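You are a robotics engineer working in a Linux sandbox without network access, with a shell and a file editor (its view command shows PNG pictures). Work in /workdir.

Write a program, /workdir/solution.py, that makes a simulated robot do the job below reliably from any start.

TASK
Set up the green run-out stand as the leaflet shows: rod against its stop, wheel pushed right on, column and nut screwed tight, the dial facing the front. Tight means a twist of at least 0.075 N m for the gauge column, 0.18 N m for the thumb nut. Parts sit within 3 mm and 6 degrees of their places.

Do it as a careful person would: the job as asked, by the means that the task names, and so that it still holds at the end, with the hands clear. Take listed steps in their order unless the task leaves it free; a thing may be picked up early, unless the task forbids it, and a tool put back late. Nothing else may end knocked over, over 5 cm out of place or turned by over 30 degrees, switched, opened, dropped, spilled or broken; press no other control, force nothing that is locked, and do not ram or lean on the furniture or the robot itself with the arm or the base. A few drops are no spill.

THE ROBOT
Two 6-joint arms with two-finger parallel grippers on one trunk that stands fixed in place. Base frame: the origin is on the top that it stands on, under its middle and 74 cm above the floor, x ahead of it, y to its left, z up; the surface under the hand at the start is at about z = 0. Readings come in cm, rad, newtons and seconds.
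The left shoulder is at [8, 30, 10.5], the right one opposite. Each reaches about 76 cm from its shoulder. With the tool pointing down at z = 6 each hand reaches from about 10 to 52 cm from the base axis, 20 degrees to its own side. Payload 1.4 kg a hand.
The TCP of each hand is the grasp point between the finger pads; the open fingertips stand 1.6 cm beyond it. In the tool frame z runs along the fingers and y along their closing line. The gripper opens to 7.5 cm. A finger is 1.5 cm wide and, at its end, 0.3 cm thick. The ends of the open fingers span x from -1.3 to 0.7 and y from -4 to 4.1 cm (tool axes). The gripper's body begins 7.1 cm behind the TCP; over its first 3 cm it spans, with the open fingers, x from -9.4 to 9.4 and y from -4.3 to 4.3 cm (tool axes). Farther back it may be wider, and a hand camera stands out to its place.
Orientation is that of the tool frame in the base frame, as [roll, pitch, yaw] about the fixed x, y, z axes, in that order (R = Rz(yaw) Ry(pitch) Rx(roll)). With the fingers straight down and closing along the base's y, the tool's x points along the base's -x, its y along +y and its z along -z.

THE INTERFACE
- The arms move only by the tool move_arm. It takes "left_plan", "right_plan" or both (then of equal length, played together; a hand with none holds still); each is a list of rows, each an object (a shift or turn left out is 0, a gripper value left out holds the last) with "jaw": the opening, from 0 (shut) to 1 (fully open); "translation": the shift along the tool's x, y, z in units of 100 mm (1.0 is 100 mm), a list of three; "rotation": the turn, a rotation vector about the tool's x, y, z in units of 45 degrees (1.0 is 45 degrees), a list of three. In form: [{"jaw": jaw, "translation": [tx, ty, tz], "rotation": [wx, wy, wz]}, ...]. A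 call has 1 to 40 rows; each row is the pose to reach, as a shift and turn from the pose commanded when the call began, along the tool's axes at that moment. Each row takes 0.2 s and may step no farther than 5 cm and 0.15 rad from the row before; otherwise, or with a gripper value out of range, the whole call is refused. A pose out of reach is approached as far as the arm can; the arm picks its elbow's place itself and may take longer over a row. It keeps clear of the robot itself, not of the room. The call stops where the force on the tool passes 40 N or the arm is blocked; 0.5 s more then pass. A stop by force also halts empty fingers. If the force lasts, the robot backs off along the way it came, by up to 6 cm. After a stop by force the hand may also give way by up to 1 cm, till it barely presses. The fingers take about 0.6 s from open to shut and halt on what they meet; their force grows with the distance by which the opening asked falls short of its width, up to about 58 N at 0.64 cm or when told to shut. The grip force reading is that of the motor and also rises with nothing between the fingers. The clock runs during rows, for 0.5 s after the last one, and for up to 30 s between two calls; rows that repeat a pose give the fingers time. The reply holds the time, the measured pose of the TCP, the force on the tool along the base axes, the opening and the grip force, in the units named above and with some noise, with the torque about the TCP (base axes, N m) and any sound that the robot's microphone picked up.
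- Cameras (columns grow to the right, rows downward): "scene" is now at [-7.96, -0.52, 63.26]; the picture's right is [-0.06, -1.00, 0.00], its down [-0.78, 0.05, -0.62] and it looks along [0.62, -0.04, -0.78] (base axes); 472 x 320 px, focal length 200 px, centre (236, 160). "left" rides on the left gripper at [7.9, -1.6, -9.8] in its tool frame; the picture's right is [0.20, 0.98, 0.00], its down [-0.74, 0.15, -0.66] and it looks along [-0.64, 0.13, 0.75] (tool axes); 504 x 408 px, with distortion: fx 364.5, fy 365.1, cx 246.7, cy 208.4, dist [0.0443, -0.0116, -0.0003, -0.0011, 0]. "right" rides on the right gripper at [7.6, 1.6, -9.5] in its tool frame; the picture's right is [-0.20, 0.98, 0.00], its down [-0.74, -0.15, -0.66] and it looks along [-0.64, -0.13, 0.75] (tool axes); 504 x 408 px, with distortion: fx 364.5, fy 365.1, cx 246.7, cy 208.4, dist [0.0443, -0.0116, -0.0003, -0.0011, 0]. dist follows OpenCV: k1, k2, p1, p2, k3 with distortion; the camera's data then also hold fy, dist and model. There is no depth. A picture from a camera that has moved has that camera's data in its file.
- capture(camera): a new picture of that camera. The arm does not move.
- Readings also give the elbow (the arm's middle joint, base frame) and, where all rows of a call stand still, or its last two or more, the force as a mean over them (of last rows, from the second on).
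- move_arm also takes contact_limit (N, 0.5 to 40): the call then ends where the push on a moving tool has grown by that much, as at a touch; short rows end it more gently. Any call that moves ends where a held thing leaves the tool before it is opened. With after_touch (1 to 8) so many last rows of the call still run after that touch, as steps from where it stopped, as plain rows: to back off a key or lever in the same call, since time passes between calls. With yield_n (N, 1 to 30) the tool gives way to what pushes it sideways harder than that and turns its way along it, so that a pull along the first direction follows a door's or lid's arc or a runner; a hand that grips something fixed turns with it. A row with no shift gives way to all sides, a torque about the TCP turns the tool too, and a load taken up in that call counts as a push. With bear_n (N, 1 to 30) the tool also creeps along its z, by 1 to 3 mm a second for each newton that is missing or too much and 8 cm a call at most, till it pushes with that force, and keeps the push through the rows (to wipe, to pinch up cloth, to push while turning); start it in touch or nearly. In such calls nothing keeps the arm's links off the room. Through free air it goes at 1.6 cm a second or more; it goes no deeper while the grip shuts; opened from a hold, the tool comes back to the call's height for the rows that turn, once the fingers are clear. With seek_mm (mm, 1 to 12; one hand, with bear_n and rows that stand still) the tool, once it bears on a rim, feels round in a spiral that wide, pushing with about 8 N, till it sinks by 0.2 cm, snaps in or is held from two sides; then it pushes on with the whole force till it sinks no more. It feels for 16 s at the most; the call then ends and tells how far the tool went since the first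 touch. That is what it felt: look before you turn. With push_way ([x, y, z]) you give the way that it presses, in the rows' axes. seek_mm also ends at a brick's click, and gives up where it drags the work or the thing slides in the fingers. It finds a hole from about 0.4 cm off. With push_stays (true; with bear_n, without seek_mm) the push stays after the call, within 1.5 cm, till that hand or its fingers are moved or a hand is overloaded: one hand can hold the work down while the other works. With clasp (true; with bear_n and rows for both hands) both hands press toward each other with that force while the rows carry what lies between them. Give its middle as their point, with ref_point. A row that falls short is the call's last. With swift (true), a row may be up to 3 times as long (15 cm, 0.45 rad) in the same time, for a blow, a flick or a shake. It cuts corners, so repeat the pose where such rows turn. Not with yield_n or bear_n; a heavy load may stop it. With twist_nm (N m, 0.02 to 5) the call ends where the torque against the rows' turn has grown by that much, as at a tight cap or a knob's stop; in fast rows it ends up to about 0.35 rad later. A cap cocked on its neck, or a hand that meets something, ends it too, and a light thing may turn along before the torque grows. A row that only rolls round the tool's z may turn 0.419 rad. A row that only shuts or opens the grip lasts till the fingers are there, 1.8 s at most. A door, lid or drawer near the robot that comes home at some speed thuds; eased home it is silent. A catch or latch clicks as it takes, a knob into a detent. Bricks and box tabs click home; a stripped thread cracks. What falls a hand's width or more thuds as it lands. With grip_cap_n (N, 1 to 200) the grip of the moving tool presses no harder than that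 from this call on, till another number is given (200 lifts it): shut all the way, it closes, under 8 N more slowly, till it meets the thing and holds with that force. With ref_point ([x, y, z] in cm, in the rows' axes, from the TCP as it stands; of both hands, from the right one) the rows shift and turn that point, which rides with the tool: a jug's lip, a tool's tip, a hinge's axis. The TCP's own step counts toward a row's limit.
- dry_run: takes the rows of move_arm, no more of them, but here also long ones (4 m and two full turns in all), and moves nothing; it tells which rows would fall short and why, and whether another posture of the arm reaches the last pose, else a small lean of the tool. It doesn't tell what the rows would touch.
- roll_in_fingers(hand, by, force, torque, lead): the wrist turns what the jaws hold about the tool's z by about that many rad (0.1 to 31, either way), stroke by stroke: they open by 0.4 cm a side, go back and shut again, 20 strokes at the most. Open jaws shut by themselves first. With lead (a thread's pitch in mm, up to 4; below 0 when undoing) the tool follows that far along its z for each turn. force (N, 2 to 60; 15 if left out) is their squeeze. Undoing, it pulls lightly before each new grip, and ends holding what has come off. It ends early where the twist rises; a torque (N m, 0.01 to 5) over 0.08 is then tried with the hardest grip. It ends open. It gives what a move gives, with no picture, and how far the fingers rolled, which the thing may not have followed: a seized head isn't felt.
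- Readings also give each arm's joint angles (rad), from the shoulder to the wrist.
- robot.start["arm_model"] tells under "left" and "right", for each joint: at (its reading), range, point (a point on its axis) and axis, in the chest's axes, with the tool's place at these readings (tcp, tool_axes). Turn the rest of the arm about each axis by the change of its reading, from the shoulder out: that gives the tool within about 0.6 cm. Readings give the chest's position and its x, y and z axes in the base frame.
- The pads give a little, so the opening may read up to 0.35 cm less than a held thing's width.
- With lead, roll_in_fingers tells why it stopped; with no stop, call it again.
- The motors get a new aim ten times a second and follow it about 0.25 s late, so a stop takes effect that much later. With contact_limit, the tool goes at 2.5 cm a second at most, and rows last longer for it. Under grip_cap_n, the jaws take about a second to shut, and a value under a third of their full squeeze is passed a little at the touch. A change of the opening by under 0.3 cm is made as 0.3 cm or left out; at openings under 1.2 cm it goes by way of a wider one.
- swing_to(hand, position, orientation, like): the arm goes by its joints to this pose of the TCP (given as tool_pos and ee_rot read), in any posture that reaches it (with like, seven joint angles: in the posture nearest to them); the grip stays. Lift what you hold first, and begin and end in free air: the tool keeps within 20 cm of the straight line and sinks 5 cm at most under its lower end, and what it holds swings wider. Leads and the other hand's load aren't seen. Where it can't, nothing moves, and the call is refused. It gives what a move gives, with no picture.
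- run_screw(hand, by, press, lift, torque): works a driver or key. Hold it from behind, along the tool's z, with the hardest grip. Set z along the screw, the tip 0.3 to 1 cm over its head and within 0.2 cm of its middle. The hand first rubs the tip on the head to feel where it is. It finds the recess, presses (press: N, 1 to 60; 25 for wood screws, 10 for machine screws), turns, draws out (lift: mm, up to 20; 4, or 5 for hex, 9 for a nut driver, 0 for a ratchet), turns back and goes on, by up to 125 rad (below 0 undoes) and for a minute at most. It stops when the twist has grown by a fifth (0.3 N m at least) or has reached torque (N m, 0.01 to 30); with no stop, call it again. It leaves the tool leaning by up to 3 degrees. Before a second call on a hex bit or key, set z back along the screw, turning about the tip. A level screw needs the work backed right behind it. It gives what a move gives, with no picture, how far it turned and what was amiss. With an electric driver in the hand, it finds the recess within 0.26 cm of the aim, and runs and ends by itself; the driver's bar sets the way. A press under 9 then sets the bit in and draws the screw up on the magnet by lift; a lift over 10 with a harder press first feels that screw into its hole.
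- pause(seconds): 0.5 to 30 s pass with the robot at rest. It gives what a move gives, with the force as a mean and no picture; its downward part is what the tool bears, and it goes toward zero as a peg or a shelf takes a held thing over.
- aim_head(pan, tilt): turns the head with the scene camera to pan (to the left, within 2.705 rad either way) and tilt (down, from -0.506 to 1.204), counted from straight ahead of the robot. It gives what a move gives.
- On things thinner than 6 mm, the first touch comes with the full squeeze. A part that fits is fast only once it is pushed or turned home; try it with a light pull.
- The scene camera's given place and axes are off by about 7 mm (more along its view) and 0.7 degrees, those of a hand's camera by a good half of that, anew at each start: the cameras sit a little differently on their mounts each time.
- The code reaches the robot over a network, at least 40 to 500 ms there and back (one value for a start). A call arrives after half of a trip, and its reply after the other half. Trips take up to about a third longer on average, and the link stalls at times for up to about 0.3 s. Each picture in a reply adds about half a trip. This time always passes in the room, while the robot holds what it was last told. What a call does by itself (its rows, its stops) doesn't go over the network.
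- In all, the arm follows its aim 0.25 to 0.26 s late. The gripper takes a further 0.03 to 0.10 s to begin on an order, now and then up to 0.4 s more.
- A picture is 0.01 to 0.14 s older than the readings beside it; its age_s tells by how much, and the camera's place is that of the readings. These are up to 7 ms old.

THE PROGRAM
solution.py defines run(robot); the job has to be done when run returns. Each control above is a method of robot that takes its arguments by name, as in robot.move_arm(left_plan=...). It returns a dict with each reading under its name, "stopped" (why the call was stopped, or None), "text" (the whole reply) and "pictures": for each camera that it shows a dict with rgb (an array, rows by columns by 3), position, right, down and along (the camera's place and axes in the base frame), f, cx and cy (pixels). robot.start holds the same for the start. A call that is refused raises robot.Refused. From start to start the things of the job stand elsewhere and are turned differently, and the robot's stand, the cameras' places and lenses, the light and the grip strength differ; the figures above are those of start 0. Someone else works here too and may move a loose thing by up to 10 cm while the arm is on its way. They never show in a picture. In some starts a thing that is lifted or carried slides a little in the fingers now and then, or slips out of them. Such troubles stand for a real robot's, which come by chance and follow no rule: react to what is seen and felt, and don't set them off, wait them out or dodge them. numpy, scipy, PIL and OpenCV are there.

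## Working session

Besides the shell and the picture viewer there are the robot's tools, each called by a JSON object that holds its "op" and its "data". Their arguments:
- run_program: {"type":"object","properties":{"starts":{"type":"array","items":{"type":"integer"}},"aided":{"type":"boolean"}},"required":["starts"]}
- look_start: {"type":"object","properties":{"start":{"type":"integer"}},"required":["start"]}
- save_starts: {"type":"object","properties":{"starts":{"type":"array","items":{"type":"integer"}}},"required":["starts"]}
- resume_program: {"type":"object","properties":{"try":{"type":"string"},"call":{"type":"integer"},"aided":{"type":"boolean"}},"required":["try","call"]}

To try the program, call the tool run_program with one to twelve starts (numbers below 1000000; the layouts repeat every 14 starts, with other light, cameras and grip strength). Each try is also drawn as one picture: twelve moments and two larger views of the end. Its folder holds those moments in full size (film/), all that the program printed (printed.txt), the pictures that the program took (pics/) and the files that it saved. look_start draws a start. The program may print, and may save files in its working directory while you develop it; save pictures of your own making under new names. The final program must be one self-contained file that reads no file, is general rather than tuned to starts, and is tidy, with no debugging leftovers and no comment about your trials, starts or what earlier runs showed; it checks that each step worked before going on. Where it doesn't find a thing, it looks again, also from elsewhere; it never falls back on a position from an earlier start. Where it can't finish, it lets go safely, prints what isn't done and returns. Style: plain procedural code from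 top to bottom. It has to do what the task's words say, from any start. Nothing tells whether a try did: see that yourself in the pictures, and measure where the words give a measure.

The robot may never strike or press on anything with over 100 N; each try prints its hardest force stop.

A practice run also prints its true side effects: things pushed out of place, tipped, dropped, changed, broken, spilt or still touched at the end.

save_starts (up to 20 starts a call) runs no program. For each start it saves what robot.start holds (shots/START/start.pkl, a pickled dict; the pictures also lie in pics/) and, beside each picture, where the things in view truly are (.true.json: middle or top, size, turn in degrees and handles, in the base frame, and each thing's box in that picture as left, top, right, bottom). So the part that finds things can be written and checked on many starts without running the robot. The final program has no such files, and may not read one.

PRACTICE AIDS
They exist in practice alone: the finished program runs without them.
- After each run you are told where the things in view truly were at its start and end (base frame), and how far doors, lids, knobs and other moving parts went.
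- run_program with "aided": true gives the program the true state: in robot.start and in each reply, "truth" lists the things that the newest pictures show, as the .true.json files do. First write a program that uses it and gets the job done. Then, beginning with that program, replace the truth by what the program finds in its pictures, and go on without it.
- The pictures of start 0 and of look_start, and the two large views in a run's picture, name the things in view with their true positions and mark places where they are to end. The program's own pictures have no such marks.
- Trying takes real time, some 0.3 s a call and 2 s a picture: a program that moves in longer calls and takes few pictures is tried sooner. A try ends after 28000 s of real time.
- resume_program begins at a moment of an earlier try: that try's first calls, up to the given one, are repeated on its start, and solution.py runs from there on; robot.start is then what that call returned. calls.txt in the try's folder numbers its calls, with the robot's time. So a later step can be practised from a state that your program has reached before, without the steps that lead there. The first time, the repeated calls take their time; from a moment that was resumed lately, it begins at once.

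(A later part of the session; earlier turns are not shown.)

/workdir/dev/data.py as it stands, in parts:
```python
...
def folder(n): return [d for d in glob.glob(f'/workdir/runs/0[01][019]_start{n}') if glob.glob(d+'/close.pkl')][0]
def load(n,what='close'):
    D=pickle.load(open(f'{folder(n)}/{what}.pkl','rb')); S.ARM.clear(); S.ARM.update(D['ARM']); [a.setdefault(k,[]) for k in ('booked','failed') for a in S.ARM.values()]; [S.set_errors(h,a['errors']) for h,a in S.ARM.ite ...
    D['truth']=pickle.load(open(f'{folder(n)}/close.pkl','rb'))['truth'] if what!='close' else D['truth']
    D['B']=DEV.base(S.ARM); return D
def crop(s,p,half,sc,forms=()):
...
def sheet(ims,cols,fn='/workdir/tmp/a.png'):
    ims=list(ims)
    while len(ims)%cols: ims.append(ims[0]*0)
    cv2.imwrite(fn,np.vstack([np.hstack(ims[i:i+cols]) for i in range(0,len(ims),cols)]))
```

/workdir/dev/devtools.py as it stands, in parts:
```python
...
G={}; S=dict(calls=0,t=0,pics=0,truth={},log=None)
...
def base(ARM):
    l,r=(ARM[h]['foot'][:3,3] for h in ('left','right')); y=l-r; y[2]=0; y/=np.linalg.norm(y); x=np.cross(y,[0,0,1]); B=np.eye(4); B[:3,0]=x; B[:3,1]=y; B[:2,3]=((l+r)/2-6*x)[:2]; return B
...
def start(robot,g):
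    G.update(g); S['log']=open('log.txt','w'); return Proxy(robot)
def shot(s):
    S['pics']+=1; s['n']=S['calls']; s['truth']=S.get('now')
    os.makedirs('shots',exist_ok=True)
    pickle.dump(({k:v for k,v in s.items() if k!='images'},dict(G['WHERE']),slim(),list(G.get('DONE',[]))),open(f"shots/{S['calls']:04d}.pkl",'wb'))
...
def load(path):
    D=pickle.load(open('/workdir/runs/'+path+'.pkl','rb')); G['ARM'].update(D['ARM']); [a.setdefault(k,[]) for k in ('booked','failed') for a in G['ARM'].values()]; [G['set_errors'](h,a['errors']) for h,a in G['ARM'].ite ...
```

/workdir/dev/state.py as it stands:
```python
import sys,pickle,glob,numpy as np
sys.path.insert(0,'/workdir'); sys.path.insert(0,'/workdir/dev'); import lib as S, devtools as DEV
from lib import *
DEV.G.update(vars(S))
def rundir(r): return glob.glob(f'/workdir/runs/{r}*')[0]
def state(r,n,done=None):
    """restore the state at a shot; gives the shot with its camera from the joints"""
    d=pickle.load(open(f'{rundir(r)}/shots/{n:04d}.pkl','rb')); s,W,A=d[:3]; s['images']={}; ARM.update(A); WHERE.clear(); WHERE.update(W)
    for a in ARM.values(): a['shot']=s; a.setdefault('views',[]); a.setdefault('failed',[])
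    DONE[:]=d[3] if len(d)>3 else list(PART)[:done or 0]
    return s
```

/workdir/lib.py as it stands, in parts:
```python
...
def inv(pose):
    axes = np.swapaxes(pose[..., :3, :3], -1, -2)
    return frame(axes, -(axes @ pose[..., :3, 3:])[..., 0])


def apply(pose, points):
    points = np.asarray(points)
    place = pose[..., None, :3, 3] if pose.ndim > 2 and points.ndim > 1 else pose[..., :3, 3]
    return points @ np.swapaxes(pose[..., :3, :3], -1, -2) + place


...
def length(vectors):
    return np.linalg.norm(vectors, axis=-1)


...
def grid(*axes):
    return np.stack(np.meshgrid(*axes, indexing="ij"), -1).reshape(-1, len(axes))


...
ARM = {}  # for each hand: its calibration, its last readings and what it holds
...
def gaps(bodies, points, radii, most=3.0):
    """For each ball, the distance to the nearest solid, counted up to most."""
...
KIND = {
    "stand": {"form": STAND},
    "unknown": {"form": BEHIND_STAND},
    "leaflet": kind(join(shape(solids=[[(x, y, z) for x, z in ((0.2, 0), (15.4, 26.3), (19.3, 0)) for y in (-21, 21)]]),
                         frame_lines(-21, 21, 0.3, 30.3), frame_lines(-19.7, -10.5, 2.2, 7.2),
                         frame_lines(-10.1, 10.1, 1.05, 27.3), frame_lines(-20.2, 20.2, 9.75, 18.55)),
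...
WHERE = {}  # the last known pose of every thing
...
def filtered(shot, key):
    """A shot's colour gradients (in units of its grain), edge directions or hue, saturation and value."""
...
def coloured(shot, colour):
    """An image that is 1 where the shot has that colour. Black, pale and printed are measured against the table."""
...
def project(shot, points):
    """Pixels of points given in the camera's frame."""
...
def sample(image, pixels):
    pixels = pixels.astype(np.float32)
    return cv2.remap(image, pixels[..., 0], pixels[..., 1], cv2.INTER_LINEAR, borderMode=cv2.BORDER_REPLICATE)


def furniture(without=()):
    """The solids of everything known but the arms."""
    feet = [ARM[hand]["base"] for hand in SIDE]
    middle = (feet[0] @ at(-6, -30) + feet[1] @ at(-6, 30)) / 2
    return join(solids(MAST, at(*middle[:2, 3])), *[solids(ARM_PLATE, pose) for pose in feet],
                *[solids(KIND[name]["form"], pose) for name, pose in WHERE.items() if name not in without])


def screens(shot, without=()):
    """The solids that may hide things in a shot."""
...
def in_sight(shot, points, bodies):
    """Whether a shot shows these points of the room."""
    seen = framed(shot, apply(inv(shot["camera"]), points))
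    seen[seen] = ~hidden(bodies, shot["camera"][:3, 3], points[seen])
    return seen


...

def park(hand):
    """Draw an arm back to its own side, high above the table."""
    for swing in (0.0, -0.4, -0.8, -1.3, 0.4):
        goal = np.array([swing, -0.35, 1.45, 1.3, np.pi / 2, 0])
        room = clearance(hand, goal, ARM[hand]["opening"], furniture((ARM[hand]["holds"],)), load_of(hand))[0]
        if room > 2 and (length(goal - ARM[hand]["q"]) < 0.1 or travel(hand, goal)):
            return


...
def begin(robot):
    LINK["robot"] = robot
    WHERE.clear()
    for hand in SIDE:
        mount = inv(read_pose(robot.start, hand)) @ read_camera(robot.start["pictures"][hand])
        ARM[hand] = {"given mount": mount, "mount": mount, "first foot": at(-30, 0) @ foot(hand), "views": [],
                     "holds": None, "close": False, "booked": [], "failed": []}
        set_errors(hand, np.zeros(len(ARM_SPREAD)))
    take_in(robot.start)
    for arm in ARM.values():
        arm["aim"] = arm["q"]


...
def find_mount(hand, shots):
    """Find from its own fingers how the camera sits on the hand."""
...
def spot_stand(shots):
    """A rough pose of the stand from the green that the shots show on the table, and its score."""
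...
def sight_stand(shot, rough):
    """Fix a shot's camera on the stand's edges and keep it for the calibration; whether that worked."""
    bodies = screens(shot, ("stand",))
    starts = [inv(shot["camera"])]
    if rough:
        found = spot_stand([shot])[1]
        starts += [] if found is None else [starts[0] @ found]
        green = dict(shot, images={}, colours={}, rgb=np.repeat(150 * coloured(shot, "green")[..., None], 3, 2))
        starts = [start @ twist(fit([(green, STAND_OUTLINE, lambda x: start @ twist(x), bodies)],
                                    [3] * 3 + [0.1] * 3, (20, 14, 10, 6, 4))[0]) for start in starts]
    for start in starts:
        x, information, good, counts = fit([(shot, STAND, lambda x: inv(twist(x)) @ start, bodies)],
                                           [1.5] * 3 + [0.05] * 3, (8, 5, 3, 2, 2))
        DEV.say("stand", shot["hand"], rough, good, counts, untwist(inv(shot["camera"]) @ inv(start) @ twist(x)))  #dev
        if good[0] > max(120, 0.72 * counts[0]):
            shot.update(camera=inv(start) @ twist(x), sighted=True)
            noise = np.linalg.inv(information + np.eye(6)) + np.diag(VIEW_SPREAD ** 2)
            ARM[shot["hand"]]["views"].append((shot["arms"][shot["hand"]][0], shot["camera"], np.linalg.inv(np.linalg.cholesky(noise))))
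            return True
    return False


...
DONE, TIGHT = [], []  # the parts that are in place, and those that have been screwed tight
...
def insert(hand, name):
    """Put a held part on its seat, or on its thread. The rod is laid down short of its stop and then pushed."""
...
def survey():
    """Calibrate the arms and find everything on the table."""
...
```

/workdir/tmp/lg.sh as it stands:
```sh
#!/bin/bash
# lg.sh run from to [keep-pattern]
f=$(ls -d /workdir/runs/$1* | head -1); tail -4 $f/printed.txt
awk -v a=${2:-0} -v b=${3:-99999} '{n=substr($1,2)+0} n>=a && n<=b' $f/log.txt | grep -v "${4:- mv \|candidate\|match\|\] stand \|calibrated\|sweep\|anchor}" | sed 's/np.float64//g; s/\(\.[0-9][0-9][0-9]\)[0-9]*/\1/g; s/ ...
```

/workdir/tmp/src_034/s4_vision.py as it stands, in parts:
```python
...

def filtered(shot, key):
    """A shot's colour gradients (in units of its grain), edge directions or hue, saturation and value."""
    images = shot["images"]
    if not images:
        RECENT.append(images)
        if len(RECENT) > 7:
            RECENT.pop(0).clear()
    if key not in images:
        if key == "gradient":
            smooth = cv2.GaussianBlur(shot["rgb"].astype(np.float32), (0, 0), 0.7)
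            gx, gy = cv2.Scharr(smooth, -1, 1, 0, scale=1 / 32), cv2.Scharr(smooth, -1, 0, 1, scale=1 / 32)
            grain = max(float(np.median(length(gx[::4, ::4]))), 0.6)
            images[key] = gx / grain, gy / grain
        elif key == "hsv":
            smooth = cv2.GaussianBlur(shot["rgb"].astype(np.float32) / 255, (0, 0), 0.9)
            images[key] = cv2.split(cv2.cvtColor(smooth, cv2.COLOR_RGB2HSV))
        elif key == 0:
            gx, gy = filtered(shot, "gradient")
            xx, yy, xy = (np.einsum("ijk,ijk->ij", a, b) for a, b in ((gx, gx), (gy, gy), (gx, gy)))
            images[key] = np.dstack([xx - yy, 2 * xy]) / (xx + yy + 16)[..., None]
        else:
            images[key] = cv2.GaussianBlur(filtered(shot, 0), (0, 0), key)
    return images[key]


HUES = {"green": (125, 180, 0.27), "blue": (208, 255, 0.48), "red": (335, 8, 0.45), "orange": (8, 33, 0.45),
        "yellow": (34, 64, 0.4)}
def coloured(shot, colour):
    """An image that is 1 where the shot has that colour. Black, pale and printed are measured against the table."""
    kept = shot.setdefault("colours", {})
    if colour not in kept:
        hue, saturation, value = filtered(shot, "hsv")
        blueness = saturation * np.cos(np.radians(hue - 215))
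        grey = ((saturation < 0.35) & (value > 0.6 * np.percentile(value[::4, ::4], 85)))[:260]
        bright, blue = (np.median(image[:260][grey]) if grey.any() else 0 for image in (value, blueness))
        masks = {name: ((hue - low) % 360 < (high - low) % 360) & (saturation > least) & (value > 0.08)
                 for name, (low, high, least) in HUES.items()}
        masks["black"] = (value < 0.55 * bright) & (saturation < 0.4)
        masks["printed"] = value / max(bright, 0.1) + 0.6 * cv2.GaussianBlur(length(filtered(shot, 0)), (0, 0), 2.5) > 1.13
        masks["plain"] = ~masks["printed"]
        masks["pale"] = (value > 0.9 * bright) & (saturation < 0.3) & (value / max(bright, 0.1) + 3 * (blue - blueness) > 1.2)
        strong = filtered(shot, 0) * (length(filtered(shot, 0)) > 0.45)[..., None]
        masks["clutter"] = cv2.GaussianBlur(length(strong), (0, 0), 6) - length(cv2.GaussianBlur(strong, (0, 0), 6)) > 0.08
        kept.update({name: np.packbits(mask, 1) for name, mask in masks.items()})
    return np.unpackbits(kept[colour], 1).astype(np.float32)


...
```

{"op": "run_program", "data": {"starts": [14,17,21,22,23], "aided": true}}

```text
start 14: the program ran to its end; ended at 78 s after 38 calls; force stops 0; side effects: none; picture: runs/034_start14/film.png
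truly, at the start (base frame, cm): dowelled vee block middle [16.1, 18.8, 2.3], turned 64.0 degrees; dowelled vee block middle [27.0, 30.6, 2.3], turned 95.0 degrees; end stop middle [38.2, -38.0, 3.7], turned -84.0 degrees; test rod middle [44.4, 32.6, 3.2], turned -79.0 degrees; turning wheel middle [38.5, 27.4, 4.2], turned -79.0 degrees; height sleeve middle [47.4, -17.2, 2.5], turned -88.0 degrees; gauge arm middle [43.7, -28.8, 0.7], turned -90.0 degrees; dial gauge middle [40.0, -13.8, 3.2], turned -112.0 degrees; gauge column middle [16.2, -24.1, 0.9], turned -147.0 degrees; thumb nut middle [29.5, -28.2, 0.8], turned 48.0 degrees; cradle board middle [40.9, 31.9, 1.6], turned -79.0 degrees; gauge board middle [42.2, -37.6, 2.8], turned -84.0 degrees; leaflet middle [62.4, 2.1, 13.3], turned -90.0 degrees
truly, at the end (base frame, cm): dowelled vee block middle [16.1, 18.8, 2.3], turned 64.0 degrees; dowelled vee block middle [27.0, 30.6, 2.3], turned 95.0 degrees; end stop middle [38.2, -38.0, 3.7], turned -84.0 degrees; test rod middle [44.4, 32.6, 3.2], turned -79.0 degrees; turning wheel middle [38.5, 27.4, 4.2], turned -79.0 degrees; height sleeve middle [47.4, -17.2, 2.5], turned -88.0 degrees; gauge arm middle [43.7, -28.8, 0.7], turned -90.0 degrees; dial gauge middle [40.0, -13.8, 3.2], turned -112.0 degrees; gauge column middle [16.2, -24.1, 0.9], turned -147.0 degrees; thumb nut middle [29.5, -28.2, 0.8], turned 48.0 degrees; gauge board middle [42.2, -37.6, 2.8], turned -84.0 degrees; cradle board middle [40.9, 31.9, 1.6], turned -79.0 degrees
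Stopped, as the green stand is nowhere to be seen. Not done: vee, second vee, stop, rod, wheel, column, sleeve, arm, nut, dial.

start 17: the program ran to its end; ended at 1968 s after 884 calls; force stops 0; side effects: none; picture: runs/034_start17/film.png
truly, at the start (base frame, cm): end stop middle [44.4, -34.4, 3.6], turned -121.0 degrees; test rod middle [41.0, 27.9, 3.2], turned -72.0 degrees; turning wheel middle [35.9, 22.0, 4.2], turned -72.0 degrees; height sleeve middle [41.2, -41.9, 2.5], turned 176.0 degrees; cradle board middle [37.7, 26.8, 1.6], turned -72.0 degrees; gauge board middle [46.5, -32.3, 2.8], turned -75.0 degrees; leaflet middle [62.7, -3.5, 13.3], turned -89.0 degrees
truly, at the end (base frame, cm): dowelled vee block middle [30.0, 3.5, 4.5], turned 90.0 degrees; dowelled vee block middle [30.0, -10.5, 4.5], turned 90.0 degrees; end stop middle [30.0, 10.0, 4.9], turned -48.0 degrees; test rod middle [30.0, -2.8, 5.9], turned -90.0 degrees; turning wheel middle [30.0, -13.2, 5.8], turned -90.0 degrees; height sleeve middle [37.0, -3.5, 6.9], turned -179.0 degrees; gauge arm middle [36.0, -3.5, 10.1], turned -90.0 degrees; dial gauge middle [30.0, -3.5, 12.0], turned -91.0 degrees; gauge column middle [37.0, -3.5, 7.3], turned -83.0 degrees; thumb nut middle [37.0, -3.5, 11.6], turned -172.0 degrees; cradle board middle [37.7, 26.8, 1.6], turned -72.0 degrees; gauge board middle [46.5, -32.3, 2.8], turned -76.0 degrees
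Trying again: the right hand is held back.
Trying again: the arm is not where it was.
Trying again: the right arm finds no free way.
Trying again: the right hand is held back.
The stand is set up.

start 21: the program ran to its end; ended at 1666 s after 792 calls; force stops 0; side effects: none; picture: runs/034_start21/film.png
truly, at the start (base frame, cm): dowelled vee block middle [47.6, 9.9, 2.3], turned -155.0 degrees; dowelled vee block middle [14.5, 0.5, 2.3], turned 64.0 degrees; end stop middle [36.1, -34.3, 3.7], turned -80.0 degrees; test rod middle [32.2, 32.5, 3.2], turned -78.0 degrees; turning wheel middle [26.5, 27.1, 4.2], turned -78.0 degrees; height sleeve middle [29.5, -31.0, 2.5], turned -172.0 degrees; gauge arm middle [41.1, -20.3, 0.7], turned -81.0 degrees; dial gauge middle [37.3, -19.6, 2.4], turned 58.0 degrees; gauge column middle [14.2, -23.0, 0.9], turned -137.0 degrees; thumb nut middle [19.9, -7.2, 0.8], turned 99.0 degrees; gauge board middle [40.1, -33.7, 2.8], turned -80.0 degrees; cradle board middle [28.8, 31.7, 1.6], turned -78.0 degrees; leaflet middle [62.2, 1.4, 13.3], turned -90.0 degrees
truly, at the end (base frame, cm): dowelled vee block middle [30.0, -5.5, 4.5], turned -90.0 degrees; dowelled vee block middle [30.0, 8.5, 4.5], turned 90.0 degrees; end stop middle [30.0, 15.0, 4.9], turned -62.0 degrees; test rod middle [30.0, 2.2, 5.9], turned -90.0 degrees; turning wheel middle [30.0, -8.2, 5.8], turned -90.0 degrees; height sleeve middle [37.0, 1.5, 6.9], turned 169.0 degrees; gauge arm middle [35.9, 1.6, 10.1], turned -90.0 degrees; dial gauge middle [30.0, 1.6, 12.0], turned -91.0 degrees; gauge column middle [37.0, 1.5, 7.3], turned 7.0 degrees; thumb nut middle [37.0, 1.5, 11.6], turned 74.0 degrees;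 cradle board middle [28.8, 31.7, 1.6], turned -78.0 degrees; gauge board middle [40.0, -33.7, 2.8], turned -80.0 degrees
Trying again: the right arm finds no free way.
The stand is set up.

start 22: the program ran to its end; ended at 1657 s after 817 calls; force stops 0; side effects: none; picture: runs/034_start22/film.png
truly, at the start (base frame, cm): dowelled vee block middle [6.5, 10.1, 2.3], turned -65.0 degrees; dowelled vee block middle [16.6, 32.5, 2.3], turned 101.0 degrees; end stop middle [28.4, -34.1, 3.7], turned -96.0 degrees; test rod middle [46.9, 38.5, 3.2], turned -74.0 degrees; turning wheel middle [41.6, 32.8, 4.2], turned -74.0 degrees; height sleeve middle [43.8, -29.8, 2.5], turned -85.0 degrees; gauge arm middle [37.4, -18.2, 0.7], turned -88.0 degrees; dial gauge middle [45.7, -18.5, 2.1], turned 142.0 degrees; gauge column middle [27.6, -26.5, 5.1], turned -114.0 degrees; thumb nut middle [15.5, -14.5, 0.8], turned -52.0 degrees; cradle board middle [43.6, 37.5, 1.6], turned -74.0 degrees; gauge board middle [32.4, -34.5, 2.8], turned -96.0 degrees; leaflet middle [60.3, -4.2, 13.3], turned -93.0 degrees
truly, at the end (base frame, cm): dowelled vee block middle [30.0, -5.5, 4.5], turned 90.0 degrees; dowelled vee block middle [30.0, 8.5, 4.5], turned -90.0 degrees; end stop middle [30.0, 15.0, 4.9], turned -95.0 degrees; test rod middle [30.0, 2.2, 5.9], turned -90.0 degrees; turning wheel middle [30.0, -8.2, 5.8], turned 90.0 degrees; height sleeve middle [37.0, 1.5, 6.9], turned 5.0 degrees; gauge arm middle [35.9, 1.5, 10.1], turned -90.0 degrees; dial gauge middle [30.0, 1.5, 12.0], turned -90.0 degrees; gauge column middle [37.0, 1.5, 7.3], turned -48.0 degrees; thumb nut middle [37.0, 1.5, 11.6], turned -47.0 degrees; gauge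 board middle [32.3, -34.5, 2.8], turned -96.0 degrees; cradle board middle [43.5, 37.5, 1.6], turned -74.0 degrees; leaflet middle [60.3, -4.2, 13.3], turned -93.0 degrees
Trying again: the left hand is held back.
Trying again: the right arm finds no free way.
The stand is set up.

start 23: the program ran to its end; ended at 1983 s after 891 calls; force stops 0; side effects: none; picture: runs/034_start23/film.png
truly, at the start (base frame, cm): test rod middle [49.6, 31.2, 3.2], turned -98.0 degrees; turning wheel middle [42.4, 28.2, 4.2], turned -98.0 degrees; height sleeve middle [46.7, -35.4, 2.5], turned 180.0 degrees; gauge board middle [36.7, -36.0, 2.8], turned -94.0 degrees; cradle board middle [46.2, 31.7, 1.6], turned -98.0 degrees; leaflet middle [62.7, -4.2, 13.3], turned -90.0 degrees
truly, at the end (base frame, cm): dial gauge middle [12.7, -24.8, 2.0], turned 106.0 degrees; gauge board middle [36.7, -36.0, 2.8], turned -94.0 degrees
Trying again: the right hand is held back.
Trying again: the right hand is held back.
Trying again: the left hand is held back.
Trying again: the right hand is held back.
Trying again: the right hand is held back.
Trying again: the right hand is held back.
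Trying again: the right hand is held back.
Trying again: the left hand is held back.
Trying again: the left hand is held back.
Trying again: the right hand is held back.
Trying again: the right hand is held back.
Trying again: the left hand is held back.
Stopped, as the dial could not be moved where it should go. Not done: dial.
```

```bash
cd /workdir; export OMP_NUM_THREADS=1 OPENBLAS_NUM_THREADS=1; W=200 tmp/lg.sh 034_start14 0 999 ' mv '; python tmp/sh.py 034_start14 0.8 3 0-16
```

```text
Stopped, as the green stand is nowhere to be seen. Not done: vee, second vee, stop, rod, wheel, column, sleeve, arm, nut, dial.
[11 22s] mount left [ 0.123 0.277 0.648 -0.004 -0.001 0.001] [88 84 44] [88 88 44]
[18 35s] mount right [ 0.203 -0.441 0.348 0.002 -0.002 -0.004] [84 85 44] [88 88 44]
[18 35s] spot 642.873 [ 0. -4. 0. 0. 0. 0.052]
[28 56s] spot 737.673 [-0.5 -3.5 0. 0. 0. 0.052]
[38 78s] spot 763.687 [-0.5 -3. 0. 0. 0. 0.052]
[6, 8, 10, 13, 15]
```

View /workdir/tmp/a.png

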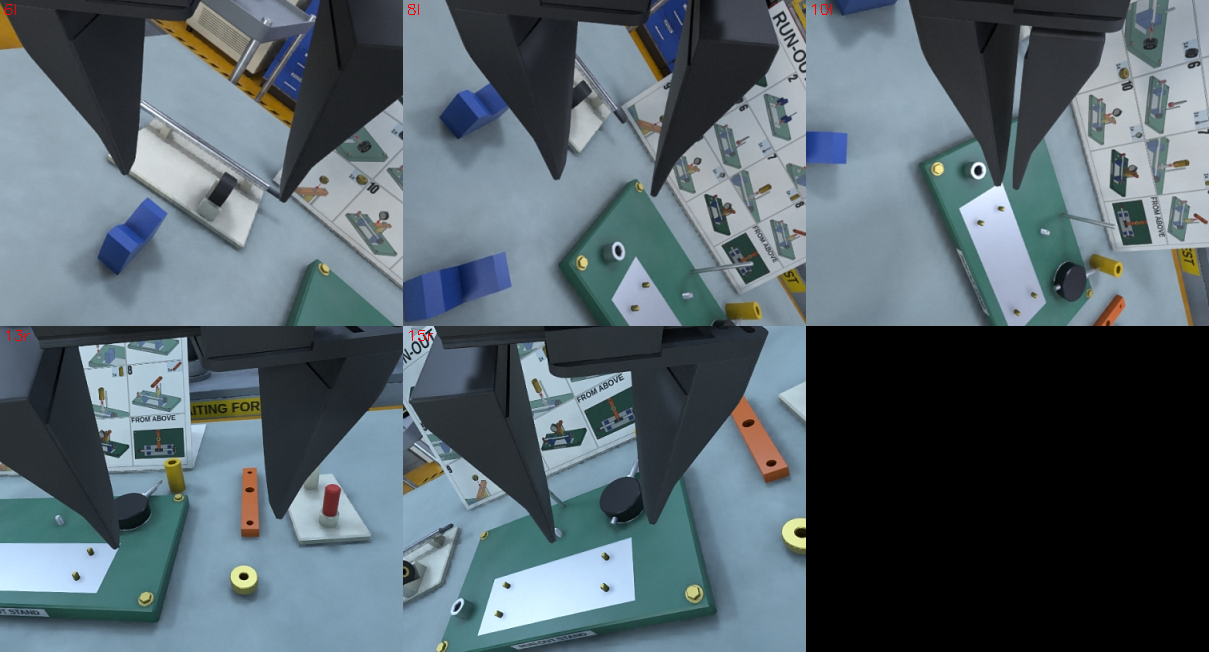

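```bash
cd /workdir/dev; export OMP_NUM_THREADS=1 OPENBLAS_NUM_THREADS=1; grep -h "spot" ../runs/03[234]*/log.txt | awk '{print $5}' | tr '\n' ' '; cat > t.py <<'EOF'
from state import *
from data import sheet
ims=[]
for n in (8,10,15,17):
    s=state('034_start14',n); im=s['rgb'][:,:,::-1].copy(); g=coloured(s,'green')>0; h,sa,v=filtered(s,'hsv')
    m=(h>110)&(h<200)&(sa>0.3); print(n,np.percentile(h[m],[5,25,50,75,95]).round(),np.percentile(sa[m],[5,50,95]).round(2), 'table',np.median(h[(sa<0.3)]),np.median(sa[sa<0.3]))
    im[g]=(0,0,255); ims.append(cv2.resize(im[::-1,::-1],None,fx=.7,fy=.7))
sheet(ims,4)
EOF
python t.py
```

```text
1944.101 1587.345 2035.349 2151.907 2320.109 1352.666 1796.663 2264.254 2268.76 2236.447 642.873 737.673 763.687 2233.289 2213.994 1998.819 2248.5 8 [165. 171. 172. 175. 179.] [0.32 0.39 0.48] table 206.189 0.18240201
10 [166. 172. 174. 176. 182.] [0.31 0.38 0.44] table 205.58907 0.184379
15 [174. 180. 182. 186. 193.] [0.34 0.41 0.48] table 203.9355 0.25240344
17 [178. 182. 185. 188. 192.] [0.35 0.4  0.46] table 203.75145 0.22455846
```

View /workdir/tmp/a.png

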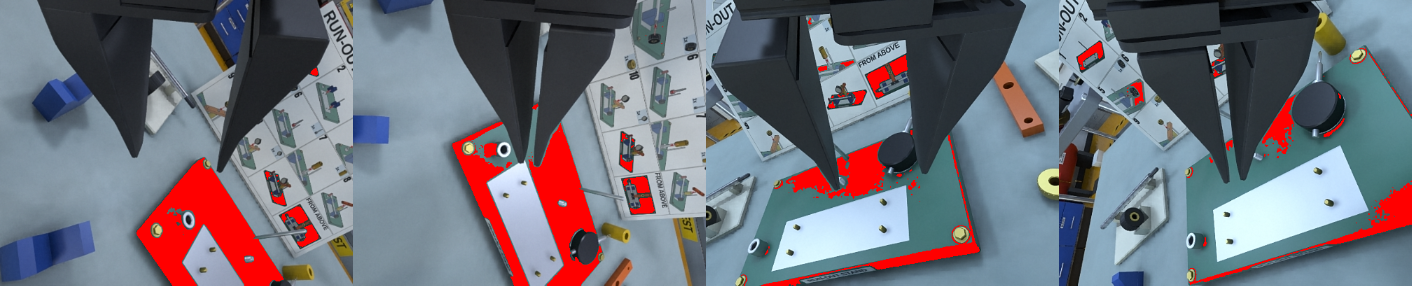

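{"op": "save_starts", "data": {"starts": [1000,1001,1002,1003,1004,1005,1006,1007,1008,1009,1010,1011,1012,1013,1014,1015,1016,1017,1018,1019]}}

```text
shots/1000: start.pkl, pics/000_scene.true.json, pics/000_right.true.json, pics/000_left.true.json
shots/1001: start.pkl, pics/000_scene.true.json, pics/000_right.true.json, pics/000_left.true.json
shots/1002: start.pkl, pics/000_scene.true.json, pics/000_right.true.json, pics/000_left.true.json
shots/1003: start.pkl, pics/000_scene.true.json, pics/000_right.true.json, pics/000_left.true.json
shots/1004: start.pkl, pics/000_scene.true.json, pics/000_right.true.json, pics/000_left.true.json
shots/1005: start.pkl, pics/000_scene.true.json, pics/000_right.true.json, pics/000_left.true.json
shots/1006: start.pkl, pics/000_scene.true.json, pics/000_right.true.json, pics/000_left.true.json
shots/1007: start.pkl, pics/000_scene.true.json, pics/000_right.true.json, pics/000_left.true.json
shots/1008: start.pkl, pics/000_scene.true.json, pics/000_right.true.json, pics/000_left.true.json
shots/1009: start.pkl, pics/000_scene.true.json, pics/000_right.true.json, pics/000_left.true.json
shots/1010: start.pkl, pics/000_scene.true.json, pics/000_right.true.json, pics/000_left.true.json
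shots/1011: start.pkl, pics/000_scene.true.json, pics/000_right.true.json, pics/000_left.true.json
shots/1012: start.pkl, pics/000_scene.true.json, pics/000_right.true.json, pics/000_left.true.json
shots/1013: start.pkl, pics/000_scene.true.json, pics/000_right.true.json, pics/000_left.true.json
shots/1014: start.pkl, pics/000_scene.true.json, pics/000_right.true.json, pics/000_left.true.json
shots/1015: start.pkl, pics/000_scene.true.json, pics/000_right.true.json, pics/000_left.true.json
shots/1016: start.pkl, pics/000_scene.true.json, pics/000_right.true.json, pics/000_left.true.json
shots/1017: start.pkl, pics/000_scene.true.json, pics/000_right.true.json, pics/000_left.true.json
shots/1018: start.pkl, pics/000_scene.true.json, pics/000_right.true.json, pics/000_left.true.json
shots/1019: start.pkl, pics/000_scene.true.json, pics/000_right.true.json, pics/000_left.true.json
```

```bash
cd /workdir/dev; export OMP_NUM_THREADS=1 OPENBLAS_NUM_THREADS=1; cat > col.py <<'EOF'
from data import *
import os
rows=[]
def runs():
    for n in range(14):
        D=load(n,'survey'); S.WHERE.update(pickle.load(open(f'/workdir/tmp/det{n}.pkl','rb'))); yield n,D['shots']
    for f in sorted(glob.glob('/workdir/runs/03[34]_*/survey.pkl')):
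        D=pickle.load(open(f,'rb')); S.ARM.update(D['ARM']); S.WHERE.clear(); S.WHERE.update(D['WHERE']); yield int(f.split('start')[1].split('/')[0]),D['shots']
out={}
for n,shots in runs():
    for hand in S.SIDE:
        got={}
        for s in shots:
            if s['hand']!=hand: continue
            im=cv2.GaussianBlur(s['rgb'].astype(np.float32),(0,0),0.9)
            T=S.grid(np.arange(-15,15,3.),np.arange(-36,37,3.),[0]); T=T[S.gaps(S.furniture(),T,0)>2.5]
            sets={'table':(T,()),'green':(np.r_[S.grid([5,9.5],np.arange(-13,14,2.),[2.25])],())}
            for k in ('vee','stop','sleeve','nut','arm','wheel','cradle'):
                if k in S.WHERE: sets[k]=(S.apply(S.WHERE[k],S.KIND[k]['skin'][0][1]),(k,))
            for k,(P,wo) in sets.items():
                P=P[S.in_sight(s,P,S.screens(s,wo))&(S.length(P-s['camera'][:3,3])<50)]
                if len(P)>2: got.setdefault(k,[]).append(np.median(S.sample(im,S.project(s,S.apply(S.inv(s['camera']),P))[None])[0],0))
        out[n,hand]={k:np.array(v) for k,v in got.items()}
pickle.dump(out,open('/workdir/tmp/col.pkl','wb'))
EOF
python col.py; cat > col2.py <<'EOF'
import pickle,numpy as np,cv2
out=pickle.load(open('/workdir/tmp/col.pkl','rb'))
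def hsv(c): return cv2.cvtColor((np.array(c,np.float32)/255).reshape(1,-1,3),cv2.COLOR_RGB2HSV)[0]
for (n,h),g in out.items():
    t=np.median(g['table'],0); 
    if h=='left': print(n,end=' ')
    print((t/t[1]).round(2)[[0,2]],int(t[1]),end='\n' if h=='right' else ' ')
for bal in (0,1):
    for k in ('green','vee','stop','sleeve','nut','arm','wheel','cradle','table'):
        H=[]
        for (n,h),g in out.items():
            t=np.median(g['table'],0)
            if k in g: H+=list(hsv(g[k]*(t.mean()/t if bal else 1)))
        H=np.array(H); 
        if k=='stop': H[:,0]=(H[:,0]+180)%360-180
        print(bal,k,'hue',np.percentile(H[:,0],[1,5,50,95,99]).round(),'sat',np.percentile(H[:,1],[1,5,50,95,99]).round(2))
EOF
python col2.py
```

```text
0 [0.93 1.03] 179 [0.92 1.01] 196
1 [0.88 1.06] 161 [0.9  1.06] 192
2 [0.87 1.06] 143 [0.92 1.04] 157
3 [0.9  1.08] 162 [0.9  1.06] 176
4 [0.91 0.98] 174 [0.9 1. ] 178
5 [0.94 0.98] 143 [0.94 0.99] 144
6 [0.88 1.04] 173 [0.9  1.02] 163
7 [0.86 1.08] 158 [0.89 1.07] 148
8 [0.9  1.01] 140 [0.83 1.05] 104
9 [0.82 1.13] 151 [0.85 1.1 ] 168
10 [0.86 1.08] 151 [0.85 1.08] 138
11 [0.93 1.  ] 193 [0.94 1.01] 172
12 [0.88 1.03] 160 [0.92 0.99] 163
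13 [0.91 1.07] 163 [0.88 1.08] 157
15 [0.87 1.1 ] 184 [0.88 1.09] 175
16 [0.86 1.04] 171 [0.91 1.03] 144
18 [0.88 1.  ] 138 [0.92 0.97] 129
19 [0.87 1.05] 156 [0.85 1.06] 180
20 [0.89 1.07] 152 [0.89 1.05] 145
17 [0.9  1.06] 172 [0.91 1.04] 172
21 [0.87 1.06] 161 [0.85 1.07] 158
22 [0.92 1.05] 182 [0.9  1.06] 159
23 [0.87 1.05] 187 [0.88 1.06] 161
0 green hue [152. 154. 169. 179. 185.] sat [0.25 0.28 0.37 0.44 0.46]
0 vee hue [220. 221. 222. 224. 226.] sat [0.52 0.6  0.67 0.74 0.75]
0 stop hue [-4. -2.  2.  4.  5.] sat [0.53 0.58 0.67 0.72 0.74]
0 sleeve hue [44. 45. 48. 53. 54.] sat [0.57 0.61 0.75 0.81 0.83]
0 nut hue [45. 46. 51. 58. 60.] sat [0.21 0.33 0.46 0.53 0.56]
0 arm hue [10. 15. 20. 23. 24.] sat [0.38 0.43 0.7  0.78 0.82]
0 wheel hue [ 50.  56. 207. 230. 237.] sat [0.02 0.03 0.13 0.3  0.32]
0 cradle hue [ 34.  41. 147. 204. 237.] sat [0.   0.01 0.04 0.12 0.15]
0 table hue [152. 163. 198. 205. 207.] sat [0.06 0.07 0.15 0.23 0.27]
1 green hue [151. 152. 156. 160. 162.] sat [0.18 0.2  0.29 0.35 0.38]
1 vee hue [221. 222. 224. 227. 228.] sat [0.49 0.54 0.62 0.68 0.7 ]
1 stop hue [-0.  1.  3.  4.  4.] sat [0.59 0.62 0.71 0.76 0.77]
1 sleeve hue [39. 40. 42. 43. 44.] sat [0.64 0.68 0.78 0.83 0.85]
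1 nut hue [38. 38. 40. 43. 44.] sat [0.31 0.44 0.55 0.57 0.59]
1 arm hue [12. 13. 18. 20. 21.] sat [0.48 0.53 0.74 0.83 0.84]
1 wheel hue [  2.   7. 262. 342. 354.] sat [0.03 0.04 0.07 0.25 0.41]
1 cradle hue [16. 20. 23. 26. 83.] sat [0.11 0.14 0.15 0.17 0.17]
1 table hue [  0.  12. 165. 347. 357.] sat [0.   0.   0.01 0.01 0.02]
```

```bash
cd /workdir/dev; export OMP_NUM_THREADS=1 OPENBLAS_NUM_THREADS=1; cat > col3.py <<'EOF'
from data import *
out=pickle.load(open('/workdir/tmp/col.pkl','rb'))
print('spread of table brightness over shots',np.round([ (np.percentile(g['table'][:,1],[5,95])/np.median(g['table'][:,1])) for g in out.values()],2).T)
def table_colour(shots):
    pixels=np.concatenate([cv2.blur(s['rgb'],(5,5))[:260:5,::5].reshape(-1,3) for s in shots]).astype(float)+1
    pixels=pixels[(pixels.min(1)>0.7*pixels.max(1))&(pixels[:,1]>0.6*np.percentile(pixels[:,1],85))]
    return np.median(pixels,0)
E=[]
for n in range(14):
    D=load(n,'survey')
    for h in S.SIDE:
        t=table_colour([s for s in D['shots'] if s['hand']==h][:3]); T=np.median(out[n,h]['table'],0); r=t/T; E.append([r[0]/r[1],r[2]/r[1],r[1]])
print(np.round(E,2).T)
C=[]
for n in range(1000,1020):
    st=pickle.load(open(f'/workdir/shots/{n}/start.pkl','rb'))
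    for h in S.SIDE:
        t=table_colour([st['pictures'][h]]); C.append([t[0]/t[1],t[2]/t[1],t[1]/100])
print(np.round(C,2).T)
EOF
python col3.py
```

```text
spread of table brightness over shots [[0.91 0.88 0.9  0.9  0.94 0.93 0.89 0.86 0.94 0.88 0.87 0.87 0.91 0.9  0.79 0.93 0.91 0.94 0.91 0.87 0.89 0.89 0.86 0.9  0.87 0.95 0.93 0.91 0.85 0.88 0.9  0.93 0.9  0.9  0.92 0.9  0.93 0.91 0.95
  0.88 0.9  0.95 0.91 0.94 0.85 0.87]
 [1.04 1.12 1.09 1.05 1.05 1.14 1.07 1.07 1.1  1.09 1.1  1.13 1.1  1.11 1.06 1.11 1.09 1.07 1.05 1.11 1.08 1.14 1.08 1.12 1.04 1.09 1.05 1.13 1.12 1.17 1.03 1.05 1.05 1.07 1.06 1.04 1.09 1.07 1.1
  1.05 1.08 1.09 1.1  1.11 1.1  1.1 ]]
[[1.01 1.01 1.01 1.   1.01 1.02 1.01 1.01 1.01 1.01 1.01 1.01 1.02 1.01 1.01 1.01 1.02 1.02 1.01 1.01 1.04 1.02 1.01 1.01 1.01 1.01 1.01 1.  ]
 [1.   1.   0.99 1.   0.98 0.99 0.99 1.   1.   1.   1.   1.   0.99 1.   1.   0.99 1.   0.99 1.   0.99 0.99 0.99 1.   1.   1.   1.   1.   1.  ]
 [1.02 1.02 1.07 0.99 1.05 1.11 1.02 1.04 1.03 1.04 1.04 1.07 1.08 1.09 1.01 1.07 1.03 1.03 0.99 1.05 1.08 1.04 0.97 1.02 1.01 1.03 1.01 1.  ]]
[[0.93 0.9  0.89 0.92 0.9  0.88 0.95 0.91 0.97 0.95 0.95 0.91 0.88 0.92 0.94 0.95 0.93 0.92 0.91 0.87 0.9  0.93 0.92 0.93 0.89 0.9  0.86 0.87 0.88 0.91 0.9  0.9  1.   0.85 0.87 0.84 0.91 0.91 0.88
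  0.94]
 [1.04 1.05 1.01 1.01 1.   1.03 0.96 0.97 1.02 1.03 1.   1.04 1.06 1.04 1.02 0.99 1.08 1.04 1.01 1.07 1.01 0.99 1.01 0.99 1.07 1.05 1.07 1.06 1.03 1.01 1.03 1.03 1.02 1.11 1.08 1.09 0.99 0.97 1.05
  1.03]
 [1.53 1.45 1.9  1.66 1.55 1.76 1.65 1.86 1.65 1.55 1.69 1.48 1.67 1.56 1.74 1.54 1.46 1.61 1.49 1.71 1.62 1.64 1.65 1.63 1.99 1.53 2.1  2.31 1.55 1.62 1.95 1.75 1.39 1.4  1.31 1.52 1.39 1.52 1.61
  1.6 ]]
```

```bash
cd /workdir; export OMP_NUM_THREADS=1 OPENBLAS_NUM_THREADS=1; cat > tmp/p.py <<'EOF'
import sys; sys.path.insert(0,'tmp'); from sub import sub
sub('s4','''def filtered(shot, key):
    """A shot's colour gradients (in units of its grain), edge directions or hue, saturation and value."""''',
'''def table_colour(shots):
    """The colour that the table has in some shots of one camera, which show more of it than of anything else."""
    pixels = 1.0 + np.concatenate([cv2.blur(shot["rgb"], (5, 5))[:260:5, ::5].reshape(-1, 3) for shot in shots])
    light = pixels[pixels[:, 1] > 0.6 * np.percentile(pixels[:, 1], 85)]
    greyness = light.min(1) / light.max(1)
    return np.median(light[greyness >= min(np.median(greyness), 0.68)], 0).astype(np.float32)


def filtered(shot, key):
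    """A shot's colour gradients (in units of its grain), edge directions, or hue, saturation and value against the table."""''')
sub('s4','shot["rgb"].astype(np.float32) / 255, (0, 0), 0.9)','shot["rgb"] / ARM[shot["hand"]]["table"], (0, 0), 0.9)')
s=open('src/s4_vision.py').read(); a=s.index('HUES = {'); b=s.index('        strong = filtered(shot, 0)')
s=s[:a]+'''HUES = {"green": (130, 180, 0.15), "blue": (208, 250, 0.42), "red": (335, 9, 0.47), "orange": (9, 30, 0.47),
        "yellow": (30, 58, 0.38), "pale": (0, 60, 0.09)}  # from, to, least saturation


def coloured(shot, colour):
    """An image that is 1 where the shot has that colour."""
    kept = shot.setdefault("colours", {})
    if colour not in kept:
        hue, saturation, value = filtered(shot, "hsv")
        table = value[:260][((saturation < 0.08) & (abs(value - 1) < 0.3))[:260]]
        value = value / np.median(np.r_[table, np.ones(2000)])
        masks = {name: ((hue - low) % 360 < (high - low) % 360) & (saturation > least) & (value > 0.12)
                 for name, (low, high, least) in HUES.items()}
        masks["green"] &= value > 0.25
        masks["pale"] &= (value > 0.85) & (saturation < 0.27)
        masks["black"] = (value < np.where(masks["green"], 0.3, 0.55)) & (saturation < 0.4)
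        masks["printed"] = value + 0.6 * cv2.GaussianBlur(length(filtered(shot, 0)), (0, 0), 2.5) > 1.13
        masks["plain"] = ~masks["printed"]
'''+s[b:]
open('src/s4_vision.py','w').write(s)
sub('s6','''"holds": None, "close": False, "booked": [], "failed": []}''','''"holds": None, "close": False, "booked": [], "failed": []}''')
sub('s6','''            park(hand)
            if not ARM[hand].get("mounted"):
                find_mount(hand, own)
''','''            park(hand)
            if own and not ARM[hand].get("mounted"):
                ARM[hand]["table"] = table_colour(own)
                find_mount(hand, own)
''')
sub('s6','''        green = dict(shot, images={}, colours={}, rgb=''','''        green = dict(shot, images={}, rgb=''')
sub('dev/data.py',"    D['B']=DEV.base(S.ARM); return D","    first=pickle.load(open(f'{folder(n)}/survey.pkl','rb'))['shots']\n    for h,a in S.ARM.items(): a['table']=S.table_colour([s for s in first if s['hand']==h][:3])\n    for s in D['shots']: s.pop('colours',0)\n    D['B']=DEV.base(S.ARM); return D")
sub('dev/state.py',"    DONE[:]=d[3]","    s.pop('colours',0)\n    if 'table' not in ARM['left']:\n        first=[pickle.load(open(f,'rb'))[0] for f in sorted(glob.glob(rundir(r)+'/shots/*.pkl'))[:6]]\n        for h,a in ARM.items(): a['table']=table_colour([x for x in first if x['hand']==h])\n    DONE[:]=d[3]")
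sub('dev/devtools.py',"S['truth']=dict(D['truth'],**S['truth']); return D","S['truth']=dict(D['truth'],**S['truth']); tables(path); return D\ndef tables(path):\n    import glob\n    first=[pickle.load(open(f,'rb'))[0] for f in sorted(glob.glob('/workdir/runs/'+path.split('/')[0]+'/shots/*.pkl'))[:6]]\n    for h,a in G['ARM'].items():\n        if 'table' not in a: a['table']=G['table_colour']([x for x in first if x['hand']==h])")
EOF
python tmp/p.py; python build.py lib; cd dev; mkdir -p ../tmp/detbak; cp ../tmp/det*.pkl ../tmp/detbak/; cat > t.py <<'EOF'
from state import *
from data import sheet
import data
ims=[]
C={'green':(0,255,0),'blue':(255,0,0),'red':(0,0,255),'orange':(0,128,255),'yellow':(0,255,255),'pale':(255,0,255),'black':(255,255,0)}
def show(s):
    im=s['rgb'][:,:,::-1].copy()
    for k,c in C.items(): im[coloured(s,k)>0]=c
    ims.append(cv2.resize(im[::-1,::-1],None,fx=.6,fy=.6,interpolation=cv2.INTER_AREA))
shots=[state('034_start14',n) for n in (6,8,10,13,15,17)]
for s in shots: s.pop('colours',0)
print(spot_stand(shots)[0])
for s in shots[:1]+shots[2:]: show(s)
for n in (5,8,11):
    D=data.load(n,'survey')
    for s in D['shots'][:1]+D['shots'][2:6]: show(s)
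sheet(ims,5)
EOF
python t.py; (python det.py 0 1 2 3 4 5 6 > ../tmp/o1 &); timeout 560 python det.py 7 8 9 10 11 12 13; sleep 15; cat ../tmp/o1
```

```text
2060 lines
2104.7266
7 lea 69 cra 42(4) boa 57 vee 73 sec 70 sto 77 whe 74 rod 63 sle 85(27) nut 80 dia 64 arm 82 col 41(35) 68s
8 lea 74(14) cra 37(19) boa 63 vee 76 sec 76 sto 80 whe 70 rod 67 sle 88(24) nut 80 dia 60 arm 88 col 63 52s
9 lea 75 cra 38(3) boa 66 vee 68 sec 74 sto 70 whe 73 rod 71 sle 87(30) nut 78 dia 61 arm 89 col 58(15) 69s
10 lea 75(20) cra 48(10) boa 41(29) vee 67 sec 73 sto 76 whe 73 rod 62 sle 82(28) nut 77 dia 57 arm 86 col 59 65s
11 lea 78(11) cra 39(11) boa 60 vee 68 sec 68 sto 69 whe 83 rod 60 sle 83(16) nut 86 dia 59 arm 69 col 60 57s
12 lea 69 cra 38 boa 64 vee 78 sec 79 sto 78 whe 78 rod 70 sle 91 nut 80 dia 62 arm 88 col 51 53s
13 lea 72 cra 35 boa 68 vee 74 sec 71 sto 79 whe 72 rod 73 sle 88(22) nut 81 dia 60 arm 80 col 64(33) 55s
0 lea 76 cra 42(13) boa 63 vee 75 sec 75 sto 79 whe 67 rod 71 sle 87 nut 82 dia 62 arm 86 col 48 55s
1 lea 77 cra 41 boa 64 vee 78 sec 78 sto 82 whe 77 rod 71 sle 89(24) nut 66 dia 66 arm 90 col 52 51s
2 lea 73 cra 36(14) boa 70 vee 77 sec 69 sto 83 whe 75 rod 75 sle 82(19) nut 80 dia 63 arm 88 col 50 54s
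3 lea 75 cra 41 boa 68 vee 70 sec 67 sto 72 whe 69 rod 54 sle 83(29) nut 80 dia 61 arm 83 col 41(39) 58s
4 lea 77 cra 39(14) boa 64 vee 69 sec 73 sto 75 whe 78 rod 60 sle 83(21) nut 82 dia 56 arm 82 col 56 45s
5 lea 75 cra 50 boa 64 vee 78 sec 72 sto 72 whe 82 rod 61 sle 88 nut 84 dia 54 arm 86 col 49 47s
6 lea 71 cra 50(15) boa 58 vee 74 sec 74 sto 77 whe 69 rod 69 sle 89(21) nut 81 dia 59 arm 89 col 64 57s
```

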